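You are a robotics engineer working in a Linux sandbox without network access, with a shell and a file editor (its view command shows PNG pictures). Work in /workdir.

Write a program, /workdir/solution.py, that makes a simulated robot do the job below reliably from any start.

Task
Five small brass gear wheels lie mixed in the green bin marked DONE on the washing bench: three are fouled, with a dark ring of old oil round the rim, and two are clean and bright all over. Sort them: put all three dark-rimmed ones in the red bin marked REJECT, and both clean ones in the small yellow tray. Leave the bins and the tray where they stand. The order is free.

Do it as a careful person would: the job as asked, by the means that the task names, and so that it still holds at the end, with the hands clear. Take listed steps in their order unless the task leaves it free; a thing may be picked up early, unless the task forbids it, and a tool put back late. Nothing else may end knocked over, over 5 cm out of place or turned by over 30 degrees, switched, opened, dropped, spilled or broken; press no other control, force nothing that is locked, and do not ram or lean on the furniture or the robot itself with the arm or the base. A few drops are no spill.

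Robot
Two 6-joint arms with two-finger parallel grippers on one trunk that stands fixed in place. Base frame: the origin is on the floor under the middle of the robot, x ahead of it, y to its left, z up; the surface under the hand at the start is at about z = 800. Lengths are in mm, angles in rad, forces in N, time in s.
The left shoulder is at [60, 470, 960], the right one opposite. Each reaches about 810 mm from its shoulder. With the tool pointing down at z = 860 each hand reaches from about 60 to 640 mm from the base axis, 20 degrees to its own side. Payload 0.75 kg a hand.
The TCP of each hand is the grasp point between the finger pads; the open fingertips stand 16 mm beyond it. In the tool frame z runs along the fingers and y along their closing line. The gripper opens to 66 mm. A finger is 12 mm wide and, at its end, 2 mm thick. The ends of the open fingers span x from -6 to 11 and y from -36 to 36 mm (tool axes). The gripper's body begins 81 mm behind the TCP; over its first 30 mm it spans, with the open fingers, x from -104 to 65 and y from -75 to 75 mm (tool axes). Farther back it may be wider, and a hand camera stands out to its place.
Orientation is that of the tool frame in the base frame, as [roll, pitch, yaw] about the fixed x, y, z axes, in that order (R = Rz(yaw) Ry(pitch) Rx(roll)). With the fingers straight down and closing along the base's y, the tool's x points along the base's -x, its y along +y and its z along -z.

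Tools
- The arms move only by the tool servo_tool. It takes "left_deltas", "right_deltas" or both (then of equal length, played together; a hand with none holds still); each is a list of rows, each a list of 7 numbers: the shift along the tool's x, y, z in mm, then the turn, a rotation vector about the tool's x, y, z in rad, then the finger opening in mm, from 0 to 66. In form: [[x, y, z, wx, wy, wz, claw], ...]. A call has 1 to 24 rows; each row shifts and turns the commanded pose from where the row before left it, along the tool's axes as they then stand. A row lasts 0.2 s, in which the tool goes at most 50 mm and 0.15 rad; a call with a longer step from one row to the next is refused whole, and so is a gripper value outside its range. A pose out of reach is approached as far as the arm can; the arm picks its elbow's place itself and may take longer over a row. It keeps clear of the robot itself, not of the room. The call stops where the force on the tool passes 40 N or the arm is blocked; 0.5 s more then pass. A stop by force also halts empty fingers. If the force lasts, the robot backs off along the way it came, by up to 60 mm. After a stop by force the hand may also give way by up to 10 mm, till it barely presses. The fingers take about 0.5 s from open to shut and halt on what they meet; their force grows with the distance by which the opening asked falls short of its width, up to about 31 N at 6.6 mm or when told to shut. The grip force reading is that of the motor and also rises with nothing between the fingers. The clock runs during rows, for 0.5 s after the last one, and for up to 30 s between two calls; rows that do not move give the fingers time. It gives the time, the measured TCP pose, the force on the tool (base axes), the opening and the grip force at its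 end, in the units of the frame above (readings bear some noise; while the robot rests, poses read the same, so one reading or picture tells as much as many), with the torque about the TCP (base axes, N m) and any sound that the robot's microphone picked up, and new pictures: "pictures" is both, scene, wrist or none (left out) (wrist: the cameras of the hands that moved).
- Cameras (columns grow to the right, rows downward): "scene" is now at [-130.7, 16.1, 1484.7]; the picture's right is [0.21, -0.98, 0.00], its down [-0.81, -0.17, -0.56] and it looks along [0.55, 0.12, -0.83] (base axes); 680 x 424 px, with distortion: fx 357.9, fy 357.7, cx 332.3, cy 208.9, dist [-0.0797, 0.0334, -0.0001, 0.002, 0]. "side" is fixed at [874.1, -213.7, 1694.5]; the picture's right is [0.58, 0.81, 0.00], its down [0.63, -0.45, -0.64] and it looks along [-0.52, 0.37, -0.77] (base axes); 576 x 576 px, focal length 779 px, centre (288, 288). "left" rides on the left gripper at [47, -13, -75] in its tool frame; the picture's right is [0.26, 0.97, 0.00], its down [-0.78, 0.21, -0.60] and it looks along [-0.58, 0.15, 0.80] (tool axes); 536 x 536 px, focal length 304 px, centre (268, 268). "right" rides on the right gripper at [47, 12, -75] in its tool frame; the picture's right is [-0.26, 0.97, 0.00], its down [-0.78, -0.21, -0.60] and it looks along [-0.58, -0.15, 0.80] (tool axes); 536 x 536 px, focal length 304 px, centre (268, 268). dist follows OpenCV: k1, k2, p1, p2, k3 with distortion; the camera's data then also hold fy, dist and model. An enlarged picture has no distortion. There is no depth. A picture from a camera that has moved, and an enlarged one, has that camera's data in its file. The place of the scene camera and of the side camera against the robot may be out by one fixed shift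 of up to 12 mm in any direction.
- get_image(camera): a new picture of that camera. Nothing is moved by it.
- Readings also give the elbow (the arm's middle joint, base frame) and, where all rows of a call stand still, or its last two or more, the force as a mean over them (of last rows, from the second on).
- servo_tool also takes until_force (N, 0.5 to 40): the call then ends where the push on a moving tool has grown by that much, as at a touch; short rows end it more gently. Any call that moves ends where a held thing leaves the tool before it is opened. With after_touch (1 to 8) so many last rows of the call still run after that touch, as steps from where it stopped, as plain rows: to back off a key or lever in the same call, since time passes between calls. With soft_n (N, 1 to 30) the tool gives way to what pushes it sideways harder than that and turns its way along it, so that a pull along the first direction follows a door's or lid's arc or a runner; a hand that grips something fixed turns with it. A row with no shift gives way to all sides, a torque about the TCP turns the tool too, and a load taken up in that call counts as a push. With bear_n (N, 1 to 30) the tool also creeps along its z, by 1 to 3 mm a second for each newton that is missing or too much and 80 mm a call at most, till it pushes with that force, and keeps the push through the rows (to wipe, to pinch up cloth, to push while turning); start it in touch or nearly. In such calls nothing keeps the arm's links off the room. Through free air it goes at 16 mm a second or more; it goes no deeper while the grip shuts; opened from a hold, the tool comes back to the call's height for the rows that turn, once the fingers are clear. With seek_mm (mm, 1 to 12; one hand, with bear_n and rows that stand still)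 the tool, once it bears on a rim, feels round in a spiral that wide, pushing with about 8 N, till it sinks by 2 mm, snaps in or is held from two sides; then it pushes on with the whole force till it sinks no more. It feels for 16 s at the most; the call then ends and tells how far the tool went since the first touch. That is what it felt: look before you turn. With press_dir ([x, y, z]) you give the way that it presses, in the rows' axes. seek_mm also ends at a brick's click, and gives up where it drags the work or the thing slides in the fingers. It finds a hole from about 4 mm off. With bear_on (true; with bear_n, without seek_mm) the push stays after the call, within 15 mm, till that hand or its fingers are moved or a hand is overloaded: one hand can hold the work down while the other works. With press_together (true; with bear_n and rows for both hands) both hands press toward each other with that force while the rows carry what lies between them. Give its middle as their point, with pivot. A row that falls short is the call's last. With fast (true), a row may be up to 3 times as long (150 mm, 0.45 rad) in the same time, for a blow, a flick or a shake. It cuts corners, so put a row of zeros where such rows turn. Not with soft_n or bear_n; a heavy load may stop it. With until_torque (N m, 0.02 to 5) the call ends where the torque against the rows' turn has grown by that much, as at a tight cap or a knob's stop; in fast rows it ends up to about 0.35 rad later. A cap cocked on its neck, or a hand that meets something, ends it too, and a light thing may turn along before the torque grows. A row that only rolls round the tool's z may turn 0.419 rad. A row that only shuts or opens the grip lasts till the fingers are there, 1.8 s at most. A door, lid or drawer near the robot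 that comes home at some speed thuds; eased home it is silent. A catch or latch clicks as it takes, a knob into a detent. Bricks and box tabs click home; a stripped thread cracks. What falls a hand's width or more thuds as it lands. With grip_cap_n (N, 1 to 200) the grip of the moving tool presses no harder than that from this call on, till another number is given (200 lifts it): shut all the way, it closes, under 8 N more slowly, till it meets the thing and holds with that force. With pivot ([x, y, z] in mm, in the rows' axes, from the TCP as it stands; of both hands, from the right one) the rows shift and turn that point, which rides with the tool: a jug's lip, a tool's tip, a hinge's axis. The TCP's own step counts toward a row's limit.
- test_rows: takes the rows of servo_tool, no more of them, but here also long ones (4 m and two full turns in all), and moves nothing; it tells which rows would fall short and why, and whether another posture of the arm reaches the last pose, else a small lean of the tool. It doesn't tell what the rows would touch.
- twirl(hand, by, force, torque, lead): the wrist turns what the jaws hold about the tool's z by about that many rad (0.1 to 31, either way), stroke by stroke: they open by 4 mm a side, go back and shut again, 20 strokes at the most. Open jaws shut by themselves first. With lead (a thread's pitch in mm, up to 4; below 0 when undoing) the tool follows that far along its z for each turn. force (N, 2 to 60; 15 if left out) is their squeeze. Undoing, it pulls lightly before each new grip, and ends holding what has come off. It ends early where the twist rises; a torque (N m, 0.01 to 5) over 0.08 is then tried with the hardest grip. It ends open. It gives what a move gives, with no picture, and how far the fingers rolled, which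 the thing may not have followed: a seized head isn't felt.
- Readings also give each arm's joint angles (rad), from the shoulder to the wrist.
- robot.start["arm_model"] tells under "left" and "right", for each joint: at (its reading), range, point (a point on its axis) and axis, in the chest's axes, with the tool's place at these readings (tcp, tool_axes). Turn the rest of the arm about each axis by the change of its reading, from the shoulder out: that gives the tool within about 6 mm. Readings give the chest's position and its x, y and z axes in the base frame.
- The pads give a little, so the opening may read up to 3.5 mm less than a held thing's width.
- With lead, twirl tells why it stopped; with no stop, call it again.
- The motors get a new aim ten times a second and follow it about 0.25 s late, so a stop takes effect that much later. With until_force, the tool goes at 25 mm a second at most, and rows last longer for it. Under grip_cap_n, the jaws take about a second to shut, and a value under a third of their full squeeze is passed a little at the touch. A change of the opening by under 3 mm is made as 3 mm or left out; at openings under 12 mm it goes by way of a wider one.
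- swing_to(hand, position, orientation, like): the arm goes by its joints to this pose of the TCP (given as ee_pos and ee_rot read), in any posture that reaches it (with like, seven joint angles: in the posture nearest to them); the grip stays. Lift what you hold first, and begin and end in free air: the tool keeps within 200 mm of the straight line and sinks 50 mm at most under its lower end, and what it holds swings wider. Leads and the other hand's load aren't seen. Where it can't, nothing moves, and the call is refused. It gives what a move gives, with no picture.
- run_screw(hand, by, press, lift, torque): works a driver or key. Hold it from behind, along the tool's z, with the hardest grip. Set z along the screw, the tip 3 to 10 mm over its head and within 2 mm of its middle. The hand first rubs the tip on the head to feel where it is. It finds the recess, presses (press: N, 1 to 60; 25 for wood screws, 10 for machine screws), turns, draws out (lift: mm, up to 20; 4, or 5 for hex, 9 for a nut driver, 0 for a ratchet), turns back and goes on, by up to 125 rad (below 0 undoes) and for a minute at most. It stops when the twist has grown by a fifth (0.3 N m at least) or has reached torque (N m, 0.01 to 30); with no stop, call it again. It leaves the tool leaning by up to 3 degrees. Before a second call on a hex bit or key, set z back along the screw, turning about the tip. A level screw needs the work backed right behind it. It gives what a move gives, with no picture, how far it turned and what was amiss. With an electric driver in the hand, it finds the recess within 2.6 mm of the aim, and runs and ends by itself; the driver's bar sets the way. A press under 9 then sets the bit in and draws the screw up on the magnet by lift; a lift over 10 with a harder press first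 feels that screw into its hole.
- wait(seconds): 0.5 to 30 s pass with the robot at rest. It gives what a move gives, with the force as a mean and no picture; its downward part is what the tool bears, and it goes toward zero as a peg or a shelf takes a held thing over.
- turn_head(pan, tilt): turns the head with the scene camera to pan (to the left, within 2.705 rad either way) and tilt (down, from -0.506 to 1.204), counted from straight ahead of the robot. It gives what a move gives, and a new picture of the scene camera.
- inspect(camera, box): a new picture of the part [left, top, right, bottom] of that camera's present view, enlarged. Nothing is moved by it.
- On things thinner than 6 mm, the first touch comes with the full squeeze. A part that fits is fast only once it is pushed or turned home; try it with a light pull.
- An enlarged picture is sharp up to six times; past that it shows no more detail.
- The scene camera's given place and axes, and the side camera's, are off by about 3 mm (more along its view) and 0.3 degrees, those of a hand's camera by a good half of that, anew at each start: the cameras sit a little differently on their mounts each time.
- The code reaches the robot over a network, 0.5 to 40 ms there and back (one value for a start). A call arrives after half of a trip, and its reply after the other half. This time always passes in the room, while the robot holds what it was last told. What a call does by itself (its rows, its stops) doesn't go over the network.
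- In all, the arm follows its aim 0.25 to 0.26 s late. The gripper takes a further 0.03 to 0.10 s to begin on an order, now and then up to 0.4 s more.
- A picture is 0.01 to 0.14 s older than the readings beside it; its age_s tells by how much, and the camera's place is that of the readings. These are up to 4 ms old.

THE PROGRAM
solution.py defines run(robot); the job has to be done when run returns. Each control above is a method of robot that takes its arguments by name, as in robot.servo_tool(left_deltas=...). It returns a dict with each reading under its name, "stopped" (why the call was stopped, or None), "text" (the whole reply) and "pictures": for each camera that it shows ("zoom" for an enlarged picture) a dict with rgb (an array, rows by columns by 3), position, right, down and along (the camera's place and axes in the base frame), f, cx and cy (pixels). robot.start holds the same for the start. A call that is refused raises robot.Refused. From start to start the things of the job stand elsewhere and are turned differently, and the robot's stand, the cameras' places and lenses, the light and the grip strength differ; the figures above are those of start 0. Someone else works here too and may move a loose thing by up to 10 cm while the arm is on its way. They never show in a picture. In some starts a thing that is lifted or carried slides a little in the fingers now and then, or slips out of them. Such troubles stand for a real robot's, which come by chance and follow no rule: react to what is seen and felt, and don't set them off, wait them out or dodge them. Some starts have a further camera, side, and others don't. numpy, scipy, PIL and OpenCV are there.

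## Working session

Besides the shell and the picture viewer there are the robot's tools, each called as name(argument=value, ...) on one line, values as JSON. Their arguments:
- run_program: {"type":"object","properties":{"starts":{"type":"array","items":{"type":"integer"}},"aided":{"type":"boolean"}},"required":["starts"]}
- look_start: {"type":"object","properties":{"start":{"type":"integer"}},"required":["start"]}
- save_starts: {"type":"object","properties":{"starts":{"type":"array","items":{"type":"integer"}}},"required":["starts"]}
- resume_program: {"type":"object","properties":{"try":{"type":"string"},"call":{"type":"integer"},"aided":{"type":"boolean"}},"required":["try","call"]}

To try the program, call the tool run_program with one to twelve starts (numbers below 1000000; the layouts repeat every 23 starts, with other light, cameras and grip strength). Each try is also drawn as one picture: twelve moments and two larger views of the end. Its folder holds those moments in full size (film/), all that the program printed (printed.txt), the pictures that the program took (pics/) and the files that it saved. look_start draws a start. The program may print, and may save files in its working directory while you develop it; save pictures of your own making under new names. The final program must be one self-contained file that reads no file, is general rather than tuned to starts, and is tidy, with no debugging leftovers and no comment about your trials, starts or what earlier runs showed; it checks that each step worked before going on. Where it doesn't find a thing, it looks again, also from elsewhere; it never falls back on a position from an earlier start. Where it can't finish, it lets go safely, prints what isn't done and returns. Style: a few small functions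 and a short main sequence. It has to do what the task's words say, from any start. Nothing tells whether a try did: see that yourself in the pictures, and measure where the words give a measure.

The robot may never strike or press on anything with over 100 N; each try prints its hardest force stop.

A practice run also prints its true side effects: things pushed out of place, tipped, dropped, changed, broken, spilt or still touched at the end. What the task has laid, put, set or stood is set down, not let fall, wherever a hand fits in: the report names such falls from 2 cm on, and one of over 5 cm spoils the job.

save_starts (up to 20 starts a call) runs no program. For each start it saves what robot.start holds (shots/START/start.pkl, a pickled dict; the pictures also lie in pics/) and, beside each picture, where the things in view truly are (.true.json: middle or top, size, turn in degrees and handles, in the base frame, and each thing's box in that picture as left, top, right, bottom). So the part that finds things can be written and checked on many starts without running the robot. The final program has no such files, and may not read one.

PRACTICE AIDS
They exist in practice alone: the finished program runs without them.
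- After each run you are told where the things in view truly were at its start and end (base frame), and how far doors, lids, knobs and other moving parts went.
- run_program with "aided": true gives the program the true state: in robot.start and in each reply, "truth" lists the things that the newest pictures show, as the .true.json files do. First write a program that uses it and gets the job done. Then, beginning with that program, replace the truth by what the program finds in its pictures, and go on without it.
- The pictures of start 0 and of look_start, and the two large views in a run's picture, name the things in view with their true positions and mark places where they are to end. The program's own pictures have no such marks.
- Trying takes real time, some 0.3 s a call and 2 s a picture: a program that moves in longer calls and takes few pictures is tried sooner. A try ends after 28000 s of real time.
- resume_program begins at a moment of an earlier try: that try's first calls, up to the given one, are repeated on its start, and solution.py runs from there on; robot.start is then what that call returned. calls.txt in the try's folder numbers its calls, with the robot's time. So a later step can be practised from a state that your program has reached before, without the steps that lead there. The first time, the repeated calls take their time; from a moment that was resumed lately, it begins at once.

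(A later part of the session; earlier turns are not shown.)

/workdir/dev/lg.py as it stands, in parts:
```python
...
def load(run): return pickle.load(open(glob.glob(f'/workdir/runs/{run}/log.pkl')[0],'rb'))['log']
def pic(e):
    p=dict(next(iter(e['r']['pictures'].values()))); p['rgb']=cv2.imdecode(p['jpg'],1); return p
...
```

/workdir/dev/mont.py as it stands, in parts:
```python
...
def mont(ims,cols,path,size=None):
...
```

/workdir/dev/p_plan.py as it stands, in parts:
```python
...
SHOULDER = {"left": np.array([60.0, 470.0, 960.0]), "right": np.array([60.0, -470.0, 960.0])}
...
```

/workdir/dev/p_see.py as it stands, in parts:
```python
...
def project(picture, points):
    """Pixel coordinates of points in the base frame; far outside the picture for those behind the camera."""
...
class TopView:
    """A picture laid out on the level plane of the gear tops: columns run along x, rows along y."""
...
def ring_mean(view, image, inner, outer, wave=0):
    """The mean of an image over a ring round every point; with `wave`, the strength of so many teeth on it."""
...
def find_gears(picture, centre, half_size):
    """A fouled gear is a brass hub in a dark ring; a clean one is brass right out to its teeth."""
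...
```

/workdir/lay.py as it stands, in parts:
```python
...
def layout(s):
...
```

View /workdir/start0/pics/000_scene.png

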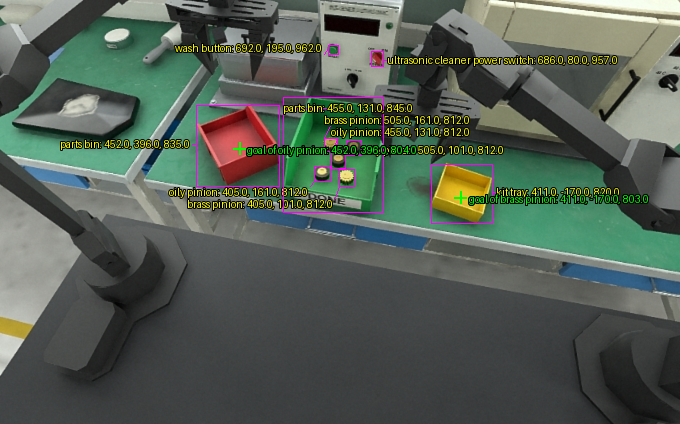

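```bash
cd /workdir && cat lay.py dev/mont.py dev/t_plan.py dev/t_gear.py dev/acc.py; python3 dev/lg.py 008_start1 1 60
```

```text
import numpy as np
from summ import things
def layout(s):
    L={}
    for ss in (s%23,s%23+23):
        if ss>39: continue
        for k,t in things(ss).items():
            if 'top' in t: continue
            if k[0] in('parts bin','kit tray'):
                L[{110:'Y',140:'R',200:'G'}[int(t['size'][0])]]=(k[1][0],k[1][1],t['yaw'])
            if 'power switch' in k[0] and 'ultra' in k[0]: L['off']=(k[1][0]-686,k[1][1]-80)
            if k[0]=='wash button': L['off']=(k[1][0]-692,k[1][1]-195)
            if k[0]=='drying cabinet door': L['off']=(k[1][0]-628,k[1][1]+311)
    G=L['G']
    L['gears']=[(c,G[0]+a,G[1]+b) for c,a,b in [('b', -50, -30), ('b', 50, 30), ('o', -50, 30), ('o', 0, 0), ('o', 50, -30)]]
    return L
if __name__=='__main__':
  for s in range(23):
    L=layout(s)
    d=lambda p:'%3d/%3d'%(np.hypot(p[0]-60,p[1]-470),np.hypot(p[0]-60,p[1]+470))
    print('%2d'%s,L.get('off'),'G',L['G'][:2],'| Y',d(L['Y']),'b',[d(g[1:]) for g in L['gears'][:2]],'| R',d(L['R']),'o',[d(g[1:]) for g in L['gears'][2:]])
import cv2,numpy as np
def mont(ims,cols,path,size=None):
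    if size: ims=[cv2.resize(i,size,interpolation=cv2.INTER_AREA) for i in ims]
    h=max(i.shape[0] for i in ims); w=max(i.shape[1] for i in ims)
    rows=(len(ims)+cols-1)//cols
    M=np.zeros((rows*h,cols*w,3),np.uint8)
    for k,i in enumerate(ims):
        M[k//cols*h:k//cols*h+i.shape[0],k%cols*w:k%cols*w+i.shape[1]]=i
    cv2.imwrite(path,M[:,:,::-1])
import sys,time; sys.path[:0]=['/workdir/dev','/workdir']
exec(open('dev/p_see.py').read()+open('dev/p_scene.py').read()+open('dev/p_plan.py').read())
from lay import layout
np.set_printoptions(precision=0,suppress=True)
def mk(s):
    L=layout(s); sc=Scene()
    for k,b in zip('GRY',sc.boxes.values()): sc.put_box(b,np.array([*L[k][:2],np.radians(L[k][2])]))
    sc.gears=[Gear('fouled' if k=='o' else 'clean',np.array([x,y])) for k,x,y in L['gears']]
    return sc,L
def desc(sc,L,hand,p,op,gear):
    P=placed(np.vstack([fingers(op),BODY]),p); c=sc.clearance(P,gear).min()
    lean=np.degrees(spin(-p[5])@p[3:5])
    return 'z%2.0f p%3.0f r%2.0f y%4.0f c%2.0f b%3.0f'%(p[2]-800,*lean,np.degrees(p[5]),c,sc.back-placed(BODY,p)[:,0].max())
if __name__=='__main__':
  for s in map(int,sys.argv[2:]):
    sc,L=mk(s); out=[]; t=time.time()
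    for n in range(12):
        if not sc.unsorted(): break
        cost,hand,gear,box,spots=next_move(sc)
        if np.isinf(cost): out.append('STUCK'); break
        c1,grasp=best_pose(sc,hand,[gear.xy],gear)
        a=desc(sc,L,hand,grasp,GRASP_OPENING,gear); sc.gears.remove(gear)
        c2,p=best_release(sc,hand,box.world(spots),grasp,None)
        b=desc(sc,L,hand,p,RELEASE_OPENING,None)
        box=sc.box_at(p[:2])
        if sys.argv[1]=='v': print(s,hand[0],gear.kind[0],gear.xy,'%.0f'%c1,a,'->',box.colour[0] if box else 'B',box.local(p[:2]) if box else p[:2],'%.0f'%c2,b)
        out.append('%s%s%s %.0f+%.0f'%(hand[0],gear.kind[0],box.colour[0].upper() if box else 'B',c1,c2))
        sc.gears.append(Gear(gear.kind,p[:2]))
    print(s,' | '.join(out),'%.0fs'%(time.time()-t))
import sys,pickle,time,glob; sys.path[:0]=['/workdir/dev','/workdir']
from p_see import *
from lay import layout
np.set_printoptions(precision=0,suppress=True)
def show(pic,gears,c,half):
    t=time.time()
    found=find_gears(pic,np.array(c,float),half)
    o=[]
    used=set()
    for k,x,y in gears:
        uv=project(pic,np.array([x,y,819.])); h,w=pic['rgb'].shape[:2]
        vis=10<uv[0]<w-10 and 10<uv[1]<h-10
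        m=[g for g in found if np.linalg.norm(g.xy-(x,y))<28]
        if m:
            g=m[0]; used.add(g); o.append('%s%s %3.0f %3.0f %.2f'%(k,'' if (k=='o')==(g.kind=='fouled') else '!!',*(g.xy-(x,y)),g.score))
        else: o.append(k+('   MISS       ' if vis else '   -          '))
    return ' | '.join(o)+''.join(' EXTRA %s %s %.2f'%(g.kind,g.xy,g.score) for g in found if g not in used)+' %.2fs'%(time.time()-t)
if __name__=='__main__':
  if sys.argv[1]=='log':
    for f in sys.argv[2:]:
        L=pickle.load(open(f,'rb')); s=int(f.split('start')[1].split('/')[0]); lay=layout(s)
        for i,e in enumerate(L):
            for n,p in e['r'].get('pictures',{}).items():
                if e['tag'] in('start','zoom','shape') or (n in('left','right') and n!=e.get('h')): continue
                print(s,i,n,'%4.0f'%p['position'][2],show(p,lay['gears'],lay['G'][:2],np.array([140,110])))
  else:
    for s in range(40):
        st=pickle.load(open(f'shots/{s}/start.pkl','rb')); lay=layout(s)
        if sys.argv[1] in st['pictures']: print('%2d'%s,show(st['pictures'][sys.argv[1]],lay['gears'],lay['G'][:2],np.array([140,110])))
import sys
exec(open('/workdir/dev/lg.py').read().split("if __name__")[0])
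sys.path.insert(0,'/workdir'); from lay import layout
for run in sys.argv[1:]:
    L=load(run); lay=layout(int(run.split('start')[1])); T={'red':lay['R'],'yellow':lay['Y'],'green':lay['G']}
    first=next(e for e in L if e['state']['boxes']['red'] and 'pick_up' in e['where'])['state']['boxes']
    offs=[e['state']['offset'] for e in L if 'pick_up' in e['where'] and 'set_opening' in e['where']]
    print(run,'scene err',{k:np.array(v[:2])-T[k][:2] for k,v in first.items()},'offsets',*[o.round() for o in offs[:6]])
    out=[]
    for i,e in enumerate(L[:-1]):
        if 'look_at_box' in e['where']:
            p=pic(e); k=min(('red','yellow'),key=lambda k:np.linalg.norm(p['position'][:2]-T[k][:2]))
            b=Scene().boxes[k]; g=np.array(e['state']['boxes'][k]); b.xy=g[:2]
            pose,seen,wrong=fit_box(TopView(p,b.xy,b.length+40,2.),b,g,0)
            out.append('%s%s %3.0f %3.0f %.2f %.2f'%(k[0],'H' if 'hover' in e['where'] else 'l' if e['state']['load'][ 'left'] or e['state']['load']['right'] else 'A',*(pose[:2]-T[k][:2]),seen,wrong))
    for j in range(0,len(out),6): print('   ',' | '.join(out[j:j+6]))
1 l park/travel n17 aim[ 230.  600. 1050.] [0. 0. 0.] s369 err[-3. -3. -6.] F[-7. -6. -6.] 11 w50.9
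2 r park/travel n13 aim[ 230. -600. 1050.] [0. 0. 0.] s369 err[-2.  2. -1.] F[-3.  4.  1.] 5 w50.9
3 turn_head _run_code/survey
4 inspect survey/zoom_on
5 inspect survey/zoom_on
6 inspect survey/zoom_on
7 r pick_up/hover/travel n17 aim[ 414. -124.  958.] [   0.    1. -107.] s536 err[-2. -3.  2.] F[-16. -16.  -6.] 24 w50.9
8 get_image pick_up/hover/look/look_at_gears/picture
9 r pick_up/hover/travel n1 aim[ 402. -124.  958.] [   0.   -0. -107.] s530 err[ 1.  1. -5.] F[12. 12.  2.] 17 w50.9
10 r pick_up n7 aim[ 402. -124.  854.] [   0.   -0. -107.] s498 err[1. 3. 8.] F[3. 4. 6.] 8 w50.9
11 get_image pick_up/look/look_at_gears/picture
12 r pick_up/settle n5 aim[ 403. -126.  804.] [   0.   -0. -107.] s490 err[1. 3. 8.] F[4. 2. 7.] 9 w50.9
13 get_image pick_up/picture
14 r pick_up/set_opening n3 aim[ 403. -126.  804.] [   0.   -0. -107.] s490 err[1. 4. 7.] F[-7. -5.  6.] 11 w35.0
15 r hover/travel/rise n9 aim[ 403. -126.  958.] [   0.   -0. -107.] s529 err[ -2.  -2. -20.] F[ -2.  -2. -11.] 11 w35.0
16 r put_down/hover/travel n7 aim[ 494. -321.  958.] [  -1.    6. -136.] s501 err[ -3.   1. -12.] F[-6. -2. -9.] 11 w35.0
17 get_image put_down/hover/look/look_at_box/picture
18 r put_down/hover/travel n11 aim[ 503. -301.  958.] [  8.  -4. -71.] s496 err[  1.   0. -13.] F[18.  8.  0.] 19 w35.0
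19 r put_down n7 aim[ 503. -301.  858.] [  8.  -4. -71.] s464 err[1. 1. 6.] F[4. 2. 6.] 7 w35.0
20 get_image put_down/look/look_at_box/picture
21 r put_down/settle n1 aim[ 504. -307.  858.] [  8.  -4. -71.] s463 err[1. 4. 5.] F[3. 3. 5.] 6 w35.0
22 r put_down/settle n5 aim[ 505. -310.  810.] [  8.  -4. -71.] s453 err[1. 5. 6.] F[4. 3. 4.] 7 w35.0
23 r put_down/set_opening n3 aim[ 505. -310.  810.] [  8.  -4. -71.] s453 err[1. 5. 6.] F[0. 1. 1.] 1 w42.0
24 r put_down/rise n9 aim[ 505. -310.  958.] [  8.  -4. -71.] s495 err[ -3.   1. -19.] F[ -3.  -1. -10.] 10 w42.0
25 r put_down n1 aim[ 505. -310.  958.] [  8.  -4. -71.] s495 err[ -2.   2. -19.] F[8. 4. 5.] 10 w66.0
26 get_image put_down/look/look_at_box/picture
27 r pick_up/hover/travel n13 aim[454. -92. 958.] [4. 1. 6.] s572 err[-0. -2.  2.] F[-21. -21.  -9.] 31 w50.9
28 get_image pick_up/hover/look/look_at_gears/picture
29 r pick_up n7 aim[453. -94. 854.] [5. 0. 5.] s541 err[2. 2. 8.] F[4. 3. 6.] 8 w50.9
30 get_image pick_up/look/look_at_gears/picture
31 r pick_up/settle n5 aim[455. -96. 805.] [5. 0. 5.] s534 err[0. 4. 8.] F[4. 5. 6.] 8 w50.9
32 r pick_up/settle n1 aim[457. -98. 805.] [5. 0. 5.] s534 err[-1.  6.  7.] F[5. 6. 7.] 10 w50.9
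33 r pick_up/settle n1 aim[ 459. -100.  805.] [5. 0. 5.] s534 err[-3.  8.  6.] F[2. 7. 8.] 10 w50.9
34 r pick_up/settle n1 aim[ 460. -102.  806.] [5. 0. 5.] s534 err[-4. 10.  5.] F[ 8. 12.  7.] 16 w50.6
35 get_image pick_up/picture
36 r pick_up n4 aim[461. -94. 854.] [5. 0. 5.] s547 err[ -5.  -5. -22.] F[-2. -2. -8.] 9 w50.9
37 get_image pick_up/look/look_at_gears/picture
38 r pick_up/settle n1 aim[464. -90. 854.] [5. 0. 5.] s552 err[ -3.  -3. -11.] F[ -9. -10.  -5.] 14 w50.9
39 r pick_up/settle n4 aim[462. -91. 824.] [5. 0. 5.] s545 err[2. 2. 8.] F[4. 4. 5.] 8 w50.9
40 r pick_up/settle n3 aim[457. -96. 805.] [5. 0. 5.] s535 err[2. 3. 7.] F[6. 5. 8.] 12 w50.9
41 get_image pick_up/picture
42 r pick_up/set_opening n3 aim[457. -96. 805.] [5. 0. 5.] s535 err[3. 1. 7.] F[4. 2. 9.] 11 w34.1
43 r hover/travel/rise n9 aim[457. -96. 958.] [5. 0. 5.] s571 err[ -1.  -2. -24.] F[ -1.  -2. -11.] 11 w34.1
44 r put_down/hover/travel n11 aim[366. 116. 958.] [16. 30. 70.] s572 err[-0. -3.  1.] F[ -7. -15.  -1.] 17 w34.1
45 get_image put_down/hover/look/look_at_box/picture
46 r park/travel n21 aim[ 230. -600. 1050.] [0. 0. 0.] s369 err[-2.  3. -4.] F[ -7.   7. -10.] 14 w34.1
47 turn_head _run_code/survey
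48 inspect survey/zoom_on
49 inspect survey/zoom_on
50 inspect survey/zoom_on
51 r put_down/hover/travel n24 aim[365. 116. 958.] [14. 30. 70.] s572 err[-1. -4. -1.] F[-13. -25.  -5.] 28 w34.1
52 get_image put_down/hover/look/look_at_box/picture
53 r put_down/hover/travel n4 aim[374. 171. 958.] [16. 47. 78.] s572 err[-3. -2. -3.] F[-15. -26.  -4.] 30 w34.1
54 get_image put_down/hover/look/look_at_box/picture
55 r put_down/hover/travel n8 aim[365.  96. 958.] [15. 25. 70.] s572 err[  1.  -0. -28.] F[10. 18. -4.] 21 w34.1
56 get_image put_down/hover/look/look_at_box/picture
57 r put_down/hover/travel n3 aim[376. 113. 958.] [18. 29. 61.] s572 err[  0.  -3. -18.] F[-4. -7. -5.] 10 w34.1
58 r put_down n7 aim[376. 113. 858.] [14. 21. 61.] s582 err[ 0. -2. -0.] F[-16. -31.  -2.] 35 w34.1
59 get_image put_down/look/look_at_box/picture
60 r put_down/settle n4 aim[377. 115. 816.] [14. 21. 61.] s579 err[1. 2. 6.] F[3. 6. 5.] 8 w34.1
```

```bash
cd /workdir && python3 dev/lg.py 008_start7 1 400 | grep -B2 -A2 STOP | cut -c1-260 | head -50; python3 dev/acc.py 008_start1 008_start2 008_start18 007_start0 | cut -c1-240
```

```text
106 r put_down n7 aim[524.  38. 858.] [16. 25. 79.] s593 err[-2. -1. -4.] F[-26. -27.  -3.] 37 w34.5
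107 get_image put_down/look/look_at_box/picture
108 r park/travel/rise n7 aim[524.  38. 958.] [24. 34. 79.] s572 err[ -3.  -3. -91.] F[-26. -27.  -4.] 38 w34.2 STOP
    stopped in row 5 (right hand): the force on the tool passed its limit at 40 N (the readings are from after the stop); the commanded pose is now the measured one
109 r park/travel/rise n11 aim[524.  38. 958.] [24. 34. 79.] s572 err[ -4.  -3. -83.] F[-24. -26.  -4.] 36 w34.2 STOP
    stopped in row 6 (right hand): the force on the tool passed its limit at 40 N (the readings are from after the stop); the commanded pose is now the measured one
110 r park/travel/rise n14 aim[524.  38. 958.] [24. 34. 79.] s572 err[ -4.  -4. -80.] F[-25. -25.  -3.] 35 w34.2 STOP
    stopped in row 7 (right hand): the force on the tool passed its limit at 40 N (the readings are from after the stop); the commanded pose is now the measured one
008_start1 scene err {'green': array([11.8, -7.5]), 'red': array([ 9.3, -4.3]), 'yellow': array([10.8, -7.9])} offsets [-11.   2.] [-8. -0.] [-10.   8.] [-6.  0.] [-10.  -4.] [-11.  -1.]
    yH  -4   1 0.96 0.18 | yl  -0  -4 0.74 0.02 | yA  -4  -2 1.00 0.01 | rH   1 -12 0.68 0.06 | rH   1 -11 0.67 0.07 | rH   6 -14 0.44 0.01
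    rH  -5 -16 0.59 0.04 | rl  -1  -9 0.39 0.03 | rA   0 -16 0.74 0.05 | yH  -7  -3 0.50 0.01 | yl   1 -14 0.73 0.03 | yA  -6  -2 0.64 0.00
    rH  -1  -0 0.47 0.02 | rl  -2  -5 0.37 0.04 | rA  -0  -0 0.61 0.01
008_start2 scene err {'green': array([ 11.9, -11.1]), 'red': array([15.3, -6.7]), 'yellow': array([ 14.2, -15. ])} offsets [-15.   9.] [-15.   9.] [-15.   9.] [-16.   6.] [-11.  10.] [-16.  12.]
    rH   1  -8 0.71 0.08 | rl  -1  -2 0.53 0.12 | rA   1  -5 0.84 0.05 | rH  25 -11 0.51 0.14 | rH  -0  -5 0.56 0.16 | rH  11  -7 0.53 0.12
    rl   3   1 0.52 0.21 | rH  58 -28 0.53 0.14 | rl   0  -1 0.54 0.20 | rH  45 -20 0.52 0.15 | rH  -0  -4 0.51 0.16 | rH   2  -1 0.49 0.10
    rl  40 -17 0.40 0.23 | rH  31 -13 0.51 0.13 | rH   1  -3 0.51 0.17 | rH  18  -8 0.51 0.13 | rl  37 -15 0.39 0.24 | rH  49 -23 0.53 0.11
    rH  -0  -5 0.52 0.14 | rH   2  -0 0.45 0.08 | rl   6  11 0.42 0.17 | rA   0  -1 0.57 0.05 | yH   1   1 0.84 0.15 | yl   2   1 0.79 0.02
    yA  -0   1 0.81 0.00
008_start18 scene err {'green': array([13.6, -9.7]), 'red': array([ 5.2, -4.7]), 'yellow': array([  6.8, -14.1])} offsets [-6. 17.] [-1. 11.]
    yH   8   4 0.99 0.20 | yl   5   2 0.77 0.01 | yA   7   4 1.02 0.01 | yH  18  15 0.82 0.29 | yl  11   6 0.71 0.02 | yA   9   1 0.83 0.00
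007_start0 scene err {'green': array([ 7.5, -4.5]), 'red': array([ 6. , -7.6]), 'yellow': array([ 9.7, -7.1])} offsets [-12.   0.] [-12.   1.] [-9.  1.] [-7. -3.]
    rH   3  -9 0.69 0.06 | rl   2 -16 0.48 0.10 | rA   3  -9 0.84 0.03 | rH  -0  -8 0.57 0.06 | rH  -2  -8 0.48 0.05 | rl -12 -15 0.28 0.06
    rA  -3  -9 0.44 0.02 | rH   4 -10 0.45 0.07 | rl   6  -6 0.35 0.04 | rA   5 -11 0.51 0.03
```

```bash
cd /workdir && cat > dev/fr.py <<'EOF'
import sys
exec(open('/workdir/dev/lg.py').read().split("if __name__")[0])
for run in sys.argv[1:]:
    L=load(run)
    for h in ('left','right'):
        d=[]
        for e in L:
            if e['name']=='servo_tool' and h+'_deltas' in e['args']:
                r=e['r']; R=Rotation.from_euler('xyz',r[h+'_ee_rot']).as_matrix()
                s=np.linalg.norm(np.array(r[h+'_ee_pos'])-200*R[:,2]-SHOULDER[h]); d.append((s,np.linalg.norm(r[h+'_contact_force'])))
        d=np.array(d)
        print(run,h,*['%d:%s'%(a,'%2.0f'%d[(d[:,0]>=a)&(d[:,0]<b),1].max() if ((d[:,0]>=a)&(d[:,0]<b)).any() else ' -') for a,b in zip((480,520,545,560,570,578,585,590),(520,545,560,570,578,585,590,610))])
EOF
python3 dev/fr.py 007_start0 008_start1 008_start2 008_start7 008_start18; python3 dev/t_plan.py v 2 7 11 15 18 19 22 | cut -c1-150
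```

```text
007_start0 left 480:18 520:21 545:23 560: - 570: - 578: - 585: - 590: -
007_start0 right 480: - 520: - 545: - 560: - 570: - 578: - 585: - 590:37
008_start1 left 480:19 520:12 545: - 560: 7 570:34 578: - 585: - 590: -
008_start1 right 480:26 520:24 545:26 560: - 570:34 578:35 585: - 590: -
008_start2 left 480:19 520:26 545:26 560:26 570:33 578: - 585: - 590: -
008_start2 right 480: - 520:10 545:10 560:30 570:24 578: - 585: - 590: -
008_start7 left 480: - 520: - 545: - 560: - 570: - 578: - 585: - 590: -
008_start7 right 480:23 520:27 545:24 560:11 570:33 578:35 585:38 590:38
008_start18 left 480: - 520: - 545: - 560: - 570:26 578: - 585: - 590: -
008_start18 right 480:20 520:23 545:19 560:24 570:25 578: - 585: - 590: -
2 l f [505. 138.] 0 z12 p  4 r-0 y   1 c19 b  8 -> r [2. 4.] 0 z12 p  1 r 0 y  46 c19 b 70
2 l f [455. 168.] 0 z12 p  0 r-0 y  66 c18 b 89 -> r [-1. 54.] 0 z13 p  5 r 1 y -22 c17 b 11
2 l f [555. 108.] 1 z15 p 17 r 2 y -57 c17 b  8 -> r [ -0. -48.] 1 z14 p  9 r-0 y -20 c16 b114
2 l c [455. 108.] 0 z12 p  2 r 0 y -62 c18 b 91 -> B [403. -51.] 3 z12 p 16 r 4 y -70 c17 b154
2 r c [403. -51.] 0 z 8 p  2 r-0 y  46 c19 b125 -> y [17. -1.] 21 z22 p 22 r-8 y  58 c 6 b  3
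2 l c [555. 168.] 2 z15 p 26 r-1 y  39 c18 b  7 -> B [402. -47.] 2 z11 p 24 r-1 y -16 c18 b149
2 r c [402. -47.] 0 z 8 p  1 r 0 y  42 c18 b121 -> y [-21.  14.] 34 z17 p-34 r-3 y 192 c 5 b  5
2 lfR 0+0 | lfR 0+0 | lfR 1+1 | lcB 0+3 | rcY 0+21 | lcB 2+2 | rcY 0+34 16s
7 r c [ 455. -227.] 1 z12 p -0 r-0 y-109 c18 b 87 -> y [17.  1.] 2 z12 p -2 r 0 y  58 c13 b 86
7 r c [ 555. -167.] 1 z15 p 16 r-3 y  58 c17 b  7 -> y [-25.   1.] 7 z15 p 11 r-3 y  63 c12 b 81
7 r f [ 505. -197.] 0 z12 p  4 r-0 y  -0 c20 b  8 -> r [ -8. -46.] 8 z14 p 17 r 0 y  41 c12 b 54
7 r f [ 455. -167.] 0 z12 p  1 r 0 y  65 c19 b 89 -> r [-7.  5.] 10 z15 p 18 r 0 y  43 c11 b 91
7 r f [ 555. -227.] 1 z14 p 17 r 2 y -58 c18 b  7 -> r [-4. 53.] 18 z18 p 25 r 6 y  49 c 4 b127
7 rcY 1+2 | rcY 1+7 | rfR 0+8 | rfR 0+10 | rfR 1+18 10s
11 l f [405.  91.] 0 z12 p  4 r-0 y  -1 c19 b  8 -> r [  1. -51.] 0 z13 p -1 r 1 y -97 c17 b 16
11 l f [355. 121.] 0 z12 p  1 r 0 y  63 c18 b 89 -> r [2. 2.] 0 z13 p  1 r-1 y  83 c17 b  9
11 l f [455.  61.] 1 z15 p 17 r 2 y -58 c17 b  8 -> r [ 0. 54.] 1 z14 p 10 r-1 y  82 c15 b  6
11 r c [355.  61.] 4 z14 p-18 r 0 y -90 c15 b 90 -> y [16. -1.] 4 z12 p -3 r 0 y 194 c12 b  6
11 r c [455. 121.] 8 z16 p 37 r-2 y  58 c11 b 24 -> y [-21.  20.] 24 z22 p 37 r 8 y -45 c 6 b  4
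11 lfR 0+0 | lfR 0+0 | lfR 1+1 | rcY 4+4 | rcY 8+24 12s
15 r c [ 405. -181.] 1 z12 p  1 r-0 y-110 c18 b 86 -> y [18. -0.] 2 z12 p -1 r-0 y -74 c13 b 47
15 r c [ 505. -121.] 1 z15 p 16 r-2 y  58 c17 b  7 -> y [-24.  -1.] 7 z14 p  9 r 1 y -78 c12 b 40
15 r f [ 455. -151.] 0 z13 p  4 r-0 y   1 c19 b  8 -> r [ 5. 39.] 8 z18 p 17 r 5 y  39 c11 b122
15 r f [ 405. -121.] 0 z12 p  0 r 0 y  67 c20 b 88 -> r [22. -5.] 20 z17 p 25 r-6 y  86 c 8 b118
15 r f [ 505. -181.] 1 z14 p 17 r 2 y -58 c18 b  7 -> r [-20.  -2.] 29 z19 p 25 r-5 y  39 c 3 b103
15 rcY 1+2 | rcY 1+7 | rfR 0+8 | rfR 0+20 | rfR 1+29 12s
18 r c [ 455. -132.] 1 z12 p -0 r-0 y-108 c17 b 87 -> y [ 1. 16.] 2 z13 p  1 r 1 y  57 c12 b 33
18 r c [555. -72.] 2 z15 p 23 r-3 y  52 c16 b 11 -> y [ -6. -25.] 9 z16 p 16 r-4 y  50 c11 b 20
18 l f [455. -72.] 18 z17 p 37 r-3 y  -2 c 7 b132 -> r [-2. -3.] 2 z14 p 23 r 0 y -89 c15 b114
18 r f [ 505. -102.] 0 z13 p 10 r-0 y   4 c18 b 19 -> g [-31. -63.] 0 z13 p  4 r 0 y  92 c19 b102
18 l f [442. -71.] 17 z16 p 33 r-3 y  -2 c 7 b135 -> r [ -0. -53.] 2 z14 p 17 r 0 y  89 c17 b115
18 r f [ 555. -132.] 4 z15 p 34 r 1 y -31 c17 b 21 -> g [-20. -67.] 2 z14 p 18 r-0 y 121 c19 b 88
18 l f [438. -82.] 16 z18 p 32 r-6 y -11 c 6 b132 -> r [-1. 51.] 2 z14 p 20 r 0 y -90 c16 b114
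18 rcY 1+2 | rcY 2+9 | lfR 18+2 | rfG 0+0 | lfR 17+2 | rfG 4+2 | lfR 16+2 20s
19 r f [ 405. -201.] 0 z13 p  4 r-0 y   1 c19 b  8 -> r [ 1. 45.] 0 z13 p  6 r 0 y   9 c17 b 64
19 r f [ 355. -171.] 0 z12 p  1 r 0 y  65 c19 b 89 -> r [-3. -5.] 3 z15 p 12 r-3 y  11 c15 b 26
19 r f [ 455. -231.] 1 z15 p 16 r 3 y -58 c18 b  7 -> r [  0. -54.] 3 z16 p 26 r 1 y   9 c15 b  9
19 r c [ 355. -231.] 0 z12 p -0 r 0 y -65 c18 b 88 -> y [10. -8.] 7 z15 p-11 r-2 y-154 c 9 b  6
19 r c [ 455. -171.] 1 z14 p 17 r-2 y  58 c18 b  7 -> y [-22.  12.] 35 z22 p 37 r 8 y -48 c 5 b  0
19 rfR 0+0 | rfR 0+3 | rfR 1+3 | rcY 0+7 | rcY 1+35 11s
22 l f [455. 129.] 0 z12 p  4 r-0 y  -1 c19 b  8 -> r [-7. -2.] 0 z12 p  1 r 0 y -76 c21 b 95
22 l f [405. 159.] 0 z12 p  2 r-0 y  63 c18 b 90 -> r [-1. 50.] 0 z13 p  4 r 1 y   3 c17 b 11
22 l f [505.  99.] 1 z15 p 17 r 2 y -58 c17 b  8 -> r [ 27. -47.] 2 z14 p 11 r 0 y -98 c14 b135
22 l c [405.  99.] 0 z12 p  1 r-0 y -67 c20 b 88 -> B [353. -50.] 2 z10 p 17 r-1 y -11 c17 b133
22 r c [353. -50.] 0 z 8 p  2 r-0 y  62 c18 b143 -> y [-2. 19.] 26 z20 p-24 r 5 y 195 c 4 b  4
22 l c [505. 159.] 1 z14 p 18 r-2 y  58 c18 b  8 -> B [357. -51.] 1 z11 p 20 r-1 y -10 c18 b135
22 r c [357. -51.] 0 z 8 p  2 r 0 y  51 c18 b126 -> y [  1. -21.] 53 z21 p-37 r-7 y 178 c 5 b -5
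22 lfR 0+0 | lfR 0+0 | lfR 1+2 | lcB 0+2 | rcY 0+26 | lcB 1+1 | rcY 0+53 18s
```

```bash
cd /workdir && cat > dev/tray.py <<'EOF'
import sys
exec(open('/workdir/dev/lg.py').read().split("if __name__")[0])
sys.path.insert(0,'/workdir'); from lay import layout
ims=[]; 
for run in sys.argv[1:]:
    L=load(run); lay=layout(int(run.split('start')[1])); Y=np.array(lay['Y'][:2])
    n=0
    for i,e in enumerate(L):
        if not e['r']['pictures'] or e['name']=='turn_head': continue
        p=pic(e); uv=project(p,np.r_[Y,819.]); h,w=p['rgb'].shape[:2]
        tr=[t for t in e['r'].get('truth',[]) if 'pinion' in t['name'] and np.linalg.norm(np.array(t['middle'][:2])-Y)<60]
        if tr and 40<uv[0]<w-40 and 40<uv[1]<h-40 and (e['name']=='inspect' or np.linalg.norm(p['position'][:2]-Y)<120):
            v=TopView(p,Y,80,0.8); im=(v.rgb*255).astype(np.uint8)
            cv2.putText(im,f'{run[9:]}:{i+1} {e["name"][0]}',(2,12),0,0.45,(255,0,255),1); ims.append(im)
print(len(ims))
mont(ims[:30],6,'/workdir/pics/a.png')
EOF
python3 - <<'EOF'
import pickle
L=pickle.load(open('/workdir/runs/008_start1/log.pkl','rb'))['log']
print(L[25]['r']['truth'][:3])
EOF
python3 dev/tray.py 007_start0 008_start1 008_start2 008_start7 008_start18
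```

```text
[{'name': 'oily pinion', 'centre': [455.0, -88.0, 812.0], 'size': [35.0, 35.0, 16.0], 'yaw': 90.0, 'tilt': 0, 'foot_top_z': [804.0, 820.0]}, {'name': 'inspection reject bin', 'top': [373.0, 166.0, 804.0], 'size': [124.0, 184.0], 'yaw': -14.0}, {'name': 'oily pinion', 'centre': [405.0, -58.0, 812.0], 'size': [35.0, 35.0, 16.0], 'yaw': 90.0, 'tilt': 0, 'foot_top_z': [804.0, 820.0]}]Traceback (most recent call last):
  File "/workdir/dev/tray.py", line 11, in <module>
    tr=[t for t in e['r'].get('truth',[]) if 'pinion' in t['name'] and np.linalg.norm(np.array(t['middle'][:2])-Y)<60]
                                                                                               ~^^^^^^^^^^
KeyError: 'middle'
```

```bash
cd /workdir && sed -i "s/t\['middle'\]/t['centre']/; s/if 'pinion' in t\['name'\] and/if 'pinion' in t['name'] and 'centre' in t and/" dev/tray.py && python3 dev/tray.py 007_start0 008_start1 008_start2 008_start7 008_start18
```

```text
43
```

View /workdir/pics/a.png

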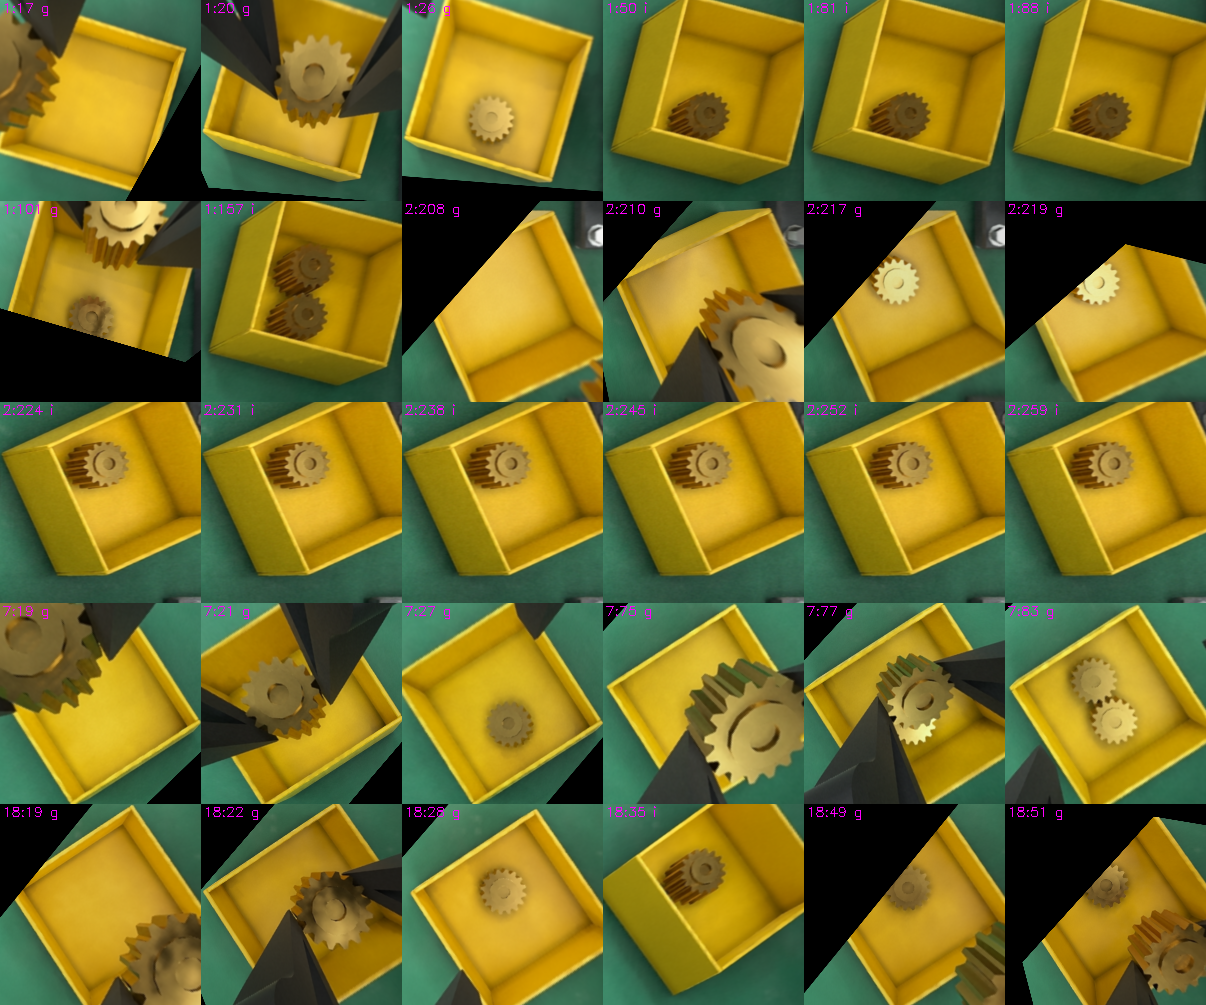

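```bash
cd /workdir && cat > dev/t_tray.py <<'EOF'
import sys
exec(open('/workdir/dev/lg.py').read().split("if __name__")[0])
sys.path.insert(0,'/workdir'); from lay import layout
for run in sys.argv[1:]:
    L=load(run); lay=layout(int(run.split('start')[1])); Y=np.array(lay['Y'][:2]); last=None
    for i,e in enumerate(L):
        if not e['r']['pictures'] or e['name']=='turn_head': continue
        p=pic(e); uv=project(p,np.r_[Y,819.]); h,w=p['rgb'].shape[:2]
        tr=[t for t in e['r'].get('truth',[]) if 'pinion' in t['name'] and 'centre' in t and np.linalg.norm(np.array(t['centre'][:2])-Y)<60 and t['centre'][2]<815]
        if not(40<uv[0]<w-40 and 40<uv[1]<h-40 and (e['name']=='inspect' or np.linalg.norm(p['position'][:2]-Y)<150)): continue
        if e['name']=='inspect' and last==len(tr): continue
        if e['name']=='inspect': last=len(tr)
        held=[t for t in e['r'].get('truth',[]) if 'pinion' in t['name'] and t['centre'][2]>820]
        if held:
            c=np.array(held[0]['centre']); p['rgb']=cv2.circle(p['rgb'].copy(),tuple(map(int,project(p,c))),int(p['f']*27/np.linalg.norm(c-p['position'])),(0,0,0),-1)
        v=TopView(p,Y,80,0.75)
        yellow=(v.hue>25)&(v.hue<64)&(v.value>0.12)
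        s=v.saturation
        m=lambda im,a,b: ring_mean(v,im*yellow,a,b)/(ring_mean(v,yellow,a,b)+0.01)
        ok=(ring_mean(v,yellow,0,15)>0.9)&(ring_mean(v,yellow,18,23)>0.5)
        sat=(m(s,18,23)-m(s,0,15))*ok
        teeth=np.hypot(ring_mean(v,s,14,17.5,16),ring_mean(v,np.log(v.value+0.05),14,17.5,16))*ok
        X,Yy=np.meshgrid(*(v.origin[k]+0.75*np.arange(s.shape[1-k]) for k in (0,1)))
        rest=np.ones(s.shape,bool); o=[]
        for t in tr:
            d=np.hypot(X-t['centre'][0],Yy-t['centre'][1]); near=d<20; rest&=d>38
            k=np.argmax(sat*near); k2=np.argmax(teeth*near)
            o.append('sat %.2f teeth %.3f d%.0f'%(sat.flat[k],teeth.flat[k2],np.hypot(X.flat[k]-X.flat[k2],Yy.flat[k]-Yy.flat[k2])))
        print(run[9:],i+1,e['name'][0],'held' if held else '    ','rest %.2f %.3f'%((sat*rest).max(),(teeth*rest).max()),'|',' | '.join(o))
EOF
python3 dev/t_tray.py 007_start0 008_start1 008_start2 008_start7 008_start18
```

```text
0 6 i      rest 0.07 0.017 | 
1 6 i      rest 0.06 0.023 | 
1 17 g held rest 0.14 0.036 | 
1 20 g held rest 0.14 0.045 | 
1 26 g      rest 0.08 0.014 | sat 0.18 teeth 0.062 d2
1 50 i held rest 0.06 0.022 | sat 0.21 teeth 0.038 d2
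1 101 g held rest 0.16 0.037 | sat 0.10 teeth 0.032 d15
1 157 i      rest 0.05 0.024 | sat 0.21 teeth 0.030 d0 | sat 0.20 teeth 0.028 d1
2 6 i      rest 0.12 0.033 | 
2 208 g held rest 0.07 0.036 | 
2 210 g held rest 0.19 0.044 | 
2 217 g      rest 0.06 0.035 | sat 0.32 teeth 0.096 d2
2 219 g      rest 0.08 0.033 | sat 0.32 teeth 0.045 d2
2 224 i      rest 0.10 0.031 | sat 0.27 teeth 0.064 d1
7 6 i      rest 0.09 0.025 | 
7 19 g held rest 0.04 0.032 | 
7 21 g held rest 0.07 0.046 | 
7 27 g      rest 0.15 0.022 | sat 0.25 teeth 0.045 d1
7 75 g held rest 0.04 0.032 | sat 0.00 teeth 0.000 d0
7 77 g held rest 0.05 0.039 | sat 0.00 teeth 0.000 d0
7 83 g      rest 0.08 0.026 | sat 0.25 teeth 0.082 d2 | sat 0.20 teeth 0.072 d1
18 6 i      rest 0.04 0.024 | 
18 19 g held rest 0.07 0.036 | 
18 22 g held rest 0.24 0.041 | 
18 28 g      rest 0.50 0.023 | sat 0.18 teeth 0.054 d1
18 35 i      rest 0.05 0.028 | sat 0.29 teeth 0.035 d2
18 49 g held rest 0.08 0.035 | sat 0.17 teeth 0.034 d1
18 51 g held rest 0.39 0.038 | sat 0.20 teeth 0.036 d10
18 58 g      rest 0.07 0.037 | sat 0.18 teeth 0.051 d1 | sat 0.25 teeth 0.088 d2
18 67 i      rest 0.04 0.027 | sat 0.29 teeth 0.039 d0 | sat 0.25 teeth 0.032 d2
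```

```bash
cd /workdir && cat > dev/t_det.py <<'EOF'
import sys
exec(open('/workdir/dev/lg.py').read().split("if __name__")[0])
sys.path.insert(0,'/workdir'); from lay import layout
ims=[]; rec=[]
for run in sys.argv[1:]:
    L=load(run); lay=layout(int(run.split('start')[1])); prev=None
    for i,e in enumerate(L):
        if not e['r']['pictures'] or e['name']=='turn_head' or 'survey' in e['where'] and e['name']=='get_image': continue
        p=pic(e); T=[t for t in e['r'].get('truth',[]) if 'pinion' in t['name'] and 'centre' in t]
        if e['name']=='inspect':
            c=p['position']+p['along']*(819-p['position'][2])/p['along'][2]; c=c[:2]; half=160
            key=(tuple(c.round(-1)),tuple(tuple(t['centre']) for t in T))
            if key in rec: continue
            rec.append(key)
        else:
            h=next(iter(e['r']['pictures'])); c=e['state']['aim'][h][:2]; half=100
            if e['state']['load'][h]:
                q=e['state']['aim'][h][:3]; held=[t for t in T if t['centre'][2]>822]
                if held: q=np.array(held[0]['centre'])
                p['rgb']=cv2.circle(p['rgb'].copy(),tuple(map(int,project(p,q))),int(p['f']*27/np.linalg.norm(q-p['position'])),(0,0,0),-1)
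        F=find_gears(p,c,half)
        for g in F:
            if not any(np.linalg.norm(g.xy-t['centre'][:2])<28 and (t['name'][0]=='o')==(g.kind=='fouled') for t in T):
                v=TopView(p,g.xy,45,0.6); im=(v.rgb*255).astype(np.uint8)
                cv2.putText(im,f'{run[9:]}:{i+1}{e["name"][0]} {g.kind[0]}{g.score:.2f}',(2,12),0,0.45,(255,0,255),1); ims.append(im)
print(len(ims))
if ims: mont(ims[:40],8,'/workdir/pics/a.png')
EOF
time python3 dev/t_det.py 007_start0 008_start1 008_start2 008_start7 008_start18
```

```text
14
real	0m13.626s
user	0m13.680s
sys	0m0.455s
```

View /workdir/pics/a.png

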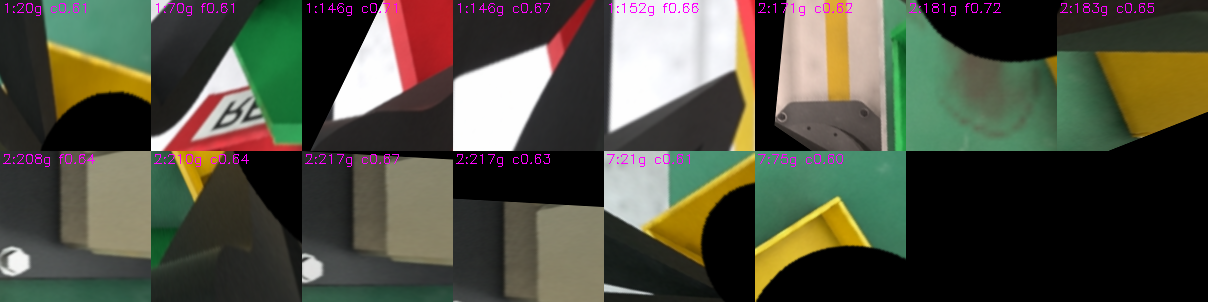

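```bash
cd /workdir && cat > dev/t_teeth.py <<'EOF'
import sys
exec(open('/workdir/dev/lg.py').read().split("if __name__")[0])
def toothiness(view, xy):
    angles=np.linspace(0,2*np.pi,96,endpoint=False)
    rings=np.array([14.5,15.5,16.5,17.5])[:,None,None]*np.c_[np.cos(angles),np.sin(angles)]
    centres=np.array([(x,y) for x in np.arange(-3,3.1,0.75) for y in np.arange(-3,3.1,0.75)])
    cells=((xy+centres[:,None,None]+rings-view.origin)/view.step).astype(np.float32).reshape(-1,96,2)
    s=cv2.remap(np.sqrt(view.rgb),cells,None,cv2.INTER_LINEAR).reshape(len(centres),4,96,3).mean(1)
    P=(np.abs(np.fft.rfft(s,axis=1))**2).sum(-1)/96**2
    k=np.argmax(P[:,16]/(P[:,[11,12,13,14,18,19,20,21]].mean(1)+1e-5))
    return np.sqrt(P[k,16]/(P[k,[11,12,13,14,18,19,20,21]].mean()+1e-5)),np.sqrt(P[k,16]),centres[k]
R={}; ims=[]
for run in sys.argv[1:]:
    L=load(run); rec=[]
    for i,e in enumerate(L):
        if not e['r']['pictures'] or e['name']=='turn_head' or 'survey' in e['where'] and e['name']=='get_image': continue
        p=pic(e); T=[t for t in e['r'].get('truth',[]) if 'pinion' in t['name'] and 'centre' in t]
        if e['name']=='inspect':
            c=p['position']+p['along']*(819-p['position'][2])/p['along'][2]; c=c[:2]; half=160
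            key=(tuple(c.round(-1)),tuple(tuple(t['centre']) for t in T))
            if key in rec: continue
            rec.append(key); kind='zoom'
        else:
            h=next(iter(e['r']['pictures'])); c=e['state']['aim'][h][:2]; half=100; z=e['state']['aim'][h][2]; kind='high' if z>900 else 'low' if z>835 else 'bottom'
            if e['state']['load'][h]:
                q=e['state']['aim'][h][:3]; held=[t for t in T if t['centre'][2]>822]
                if held: q=np.array(held[0]['centre'])
                p['rgb']=cv2.circle(p['rgb'].copy(),tuple(map(int,project(p,q))),int(p['f']*27/np.linalg.norm(q-p['position'])),(0,0,0),-1)
        F=find_gears(p,c,half); v=TopView(p,c,half+25,0.75)
        for g in F:
            ok=any(np.linalg.norm(g.xy-t['centre'][:2])<28 and (t['name'][0]=='o')==(g.kind=='fouled') for t in T)
            r=toothiness(v,g.xy)
            R.setdefault((kind,g.kind) if ok else ('false',''),[]).append((r[0],r[1],g.score))
            if ok and r[0]<3:
                im=(TopView(p,g.xy,30,0.5).rgb*255).astype(np.uint8); cv2.putText(im,f'{run[9:]}:{i+1}{kind[0]} {r[0]:.1f} {g.score:.2f}',(2,12),0,0.4,(255,0,255),1); ims.append(im)
for k,v in sorted(R.items()):
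    v=np.array(v); print(k,len(v),'ratio',np.percentile(v[:,0],[0,5,25,50,100]).round(1),'score',(100*np.percentile(v[:,2],[0,5,25,50,100])).round())
print(len(ims))
if ims: mont(ims[:50],10,'/workdir/pics/a.png')
EOF
time python3 dev/t_teeth.py 007_start0 008_start1 008_start2 008_start7 008_start18
```

```text
('bottom', 'clean') 17 ratio [ 2.8  3.7  5.4  9.1 26.8] score [68. 71. 77. 80. 92.]
('bottom', 'fouled') 32 ratio [0.4 0.5 0.8 1.  1.5] score [62. 63. 74. 80. 94.]
('false', '') 14 ratio [0.7 0.8 1.2 1.3 1.6] score [60. 61. 61. 64. 72.]
('high', 'clean') 24 ratio [ 4.5  5.6 15.1 19.2 27.5] score [82. 84. 89. 90. 94.]
('high', 'fouled') 82 ratio [0.3 0.4 0.4 0.5 1.3] score [68. 79. 88. 90. 93.]
('low', 'clean') 19 ratio [ 2.8  5.3  8.5 12.3 28. ] score [75. 77. 85. 87. 93.]
('low', 'fouled') 47 ratio [0.3 0.4 0.6 0.8 1.5] score [62. 67. 84. 87. 94.]
('zoom', 'clean') 30 ratio [12.5 14.5 17.2 20.1 24.1] score [77. 84. 85. 85. 88.]
('zoom', 'fouled') 34 ratio [0.4 0.4 0.5 0.5 0.9] score [88. 88. 89. 89. 92.]
197
real	0m17.156s
user	0m17.292s
sys	0m0.710s
```

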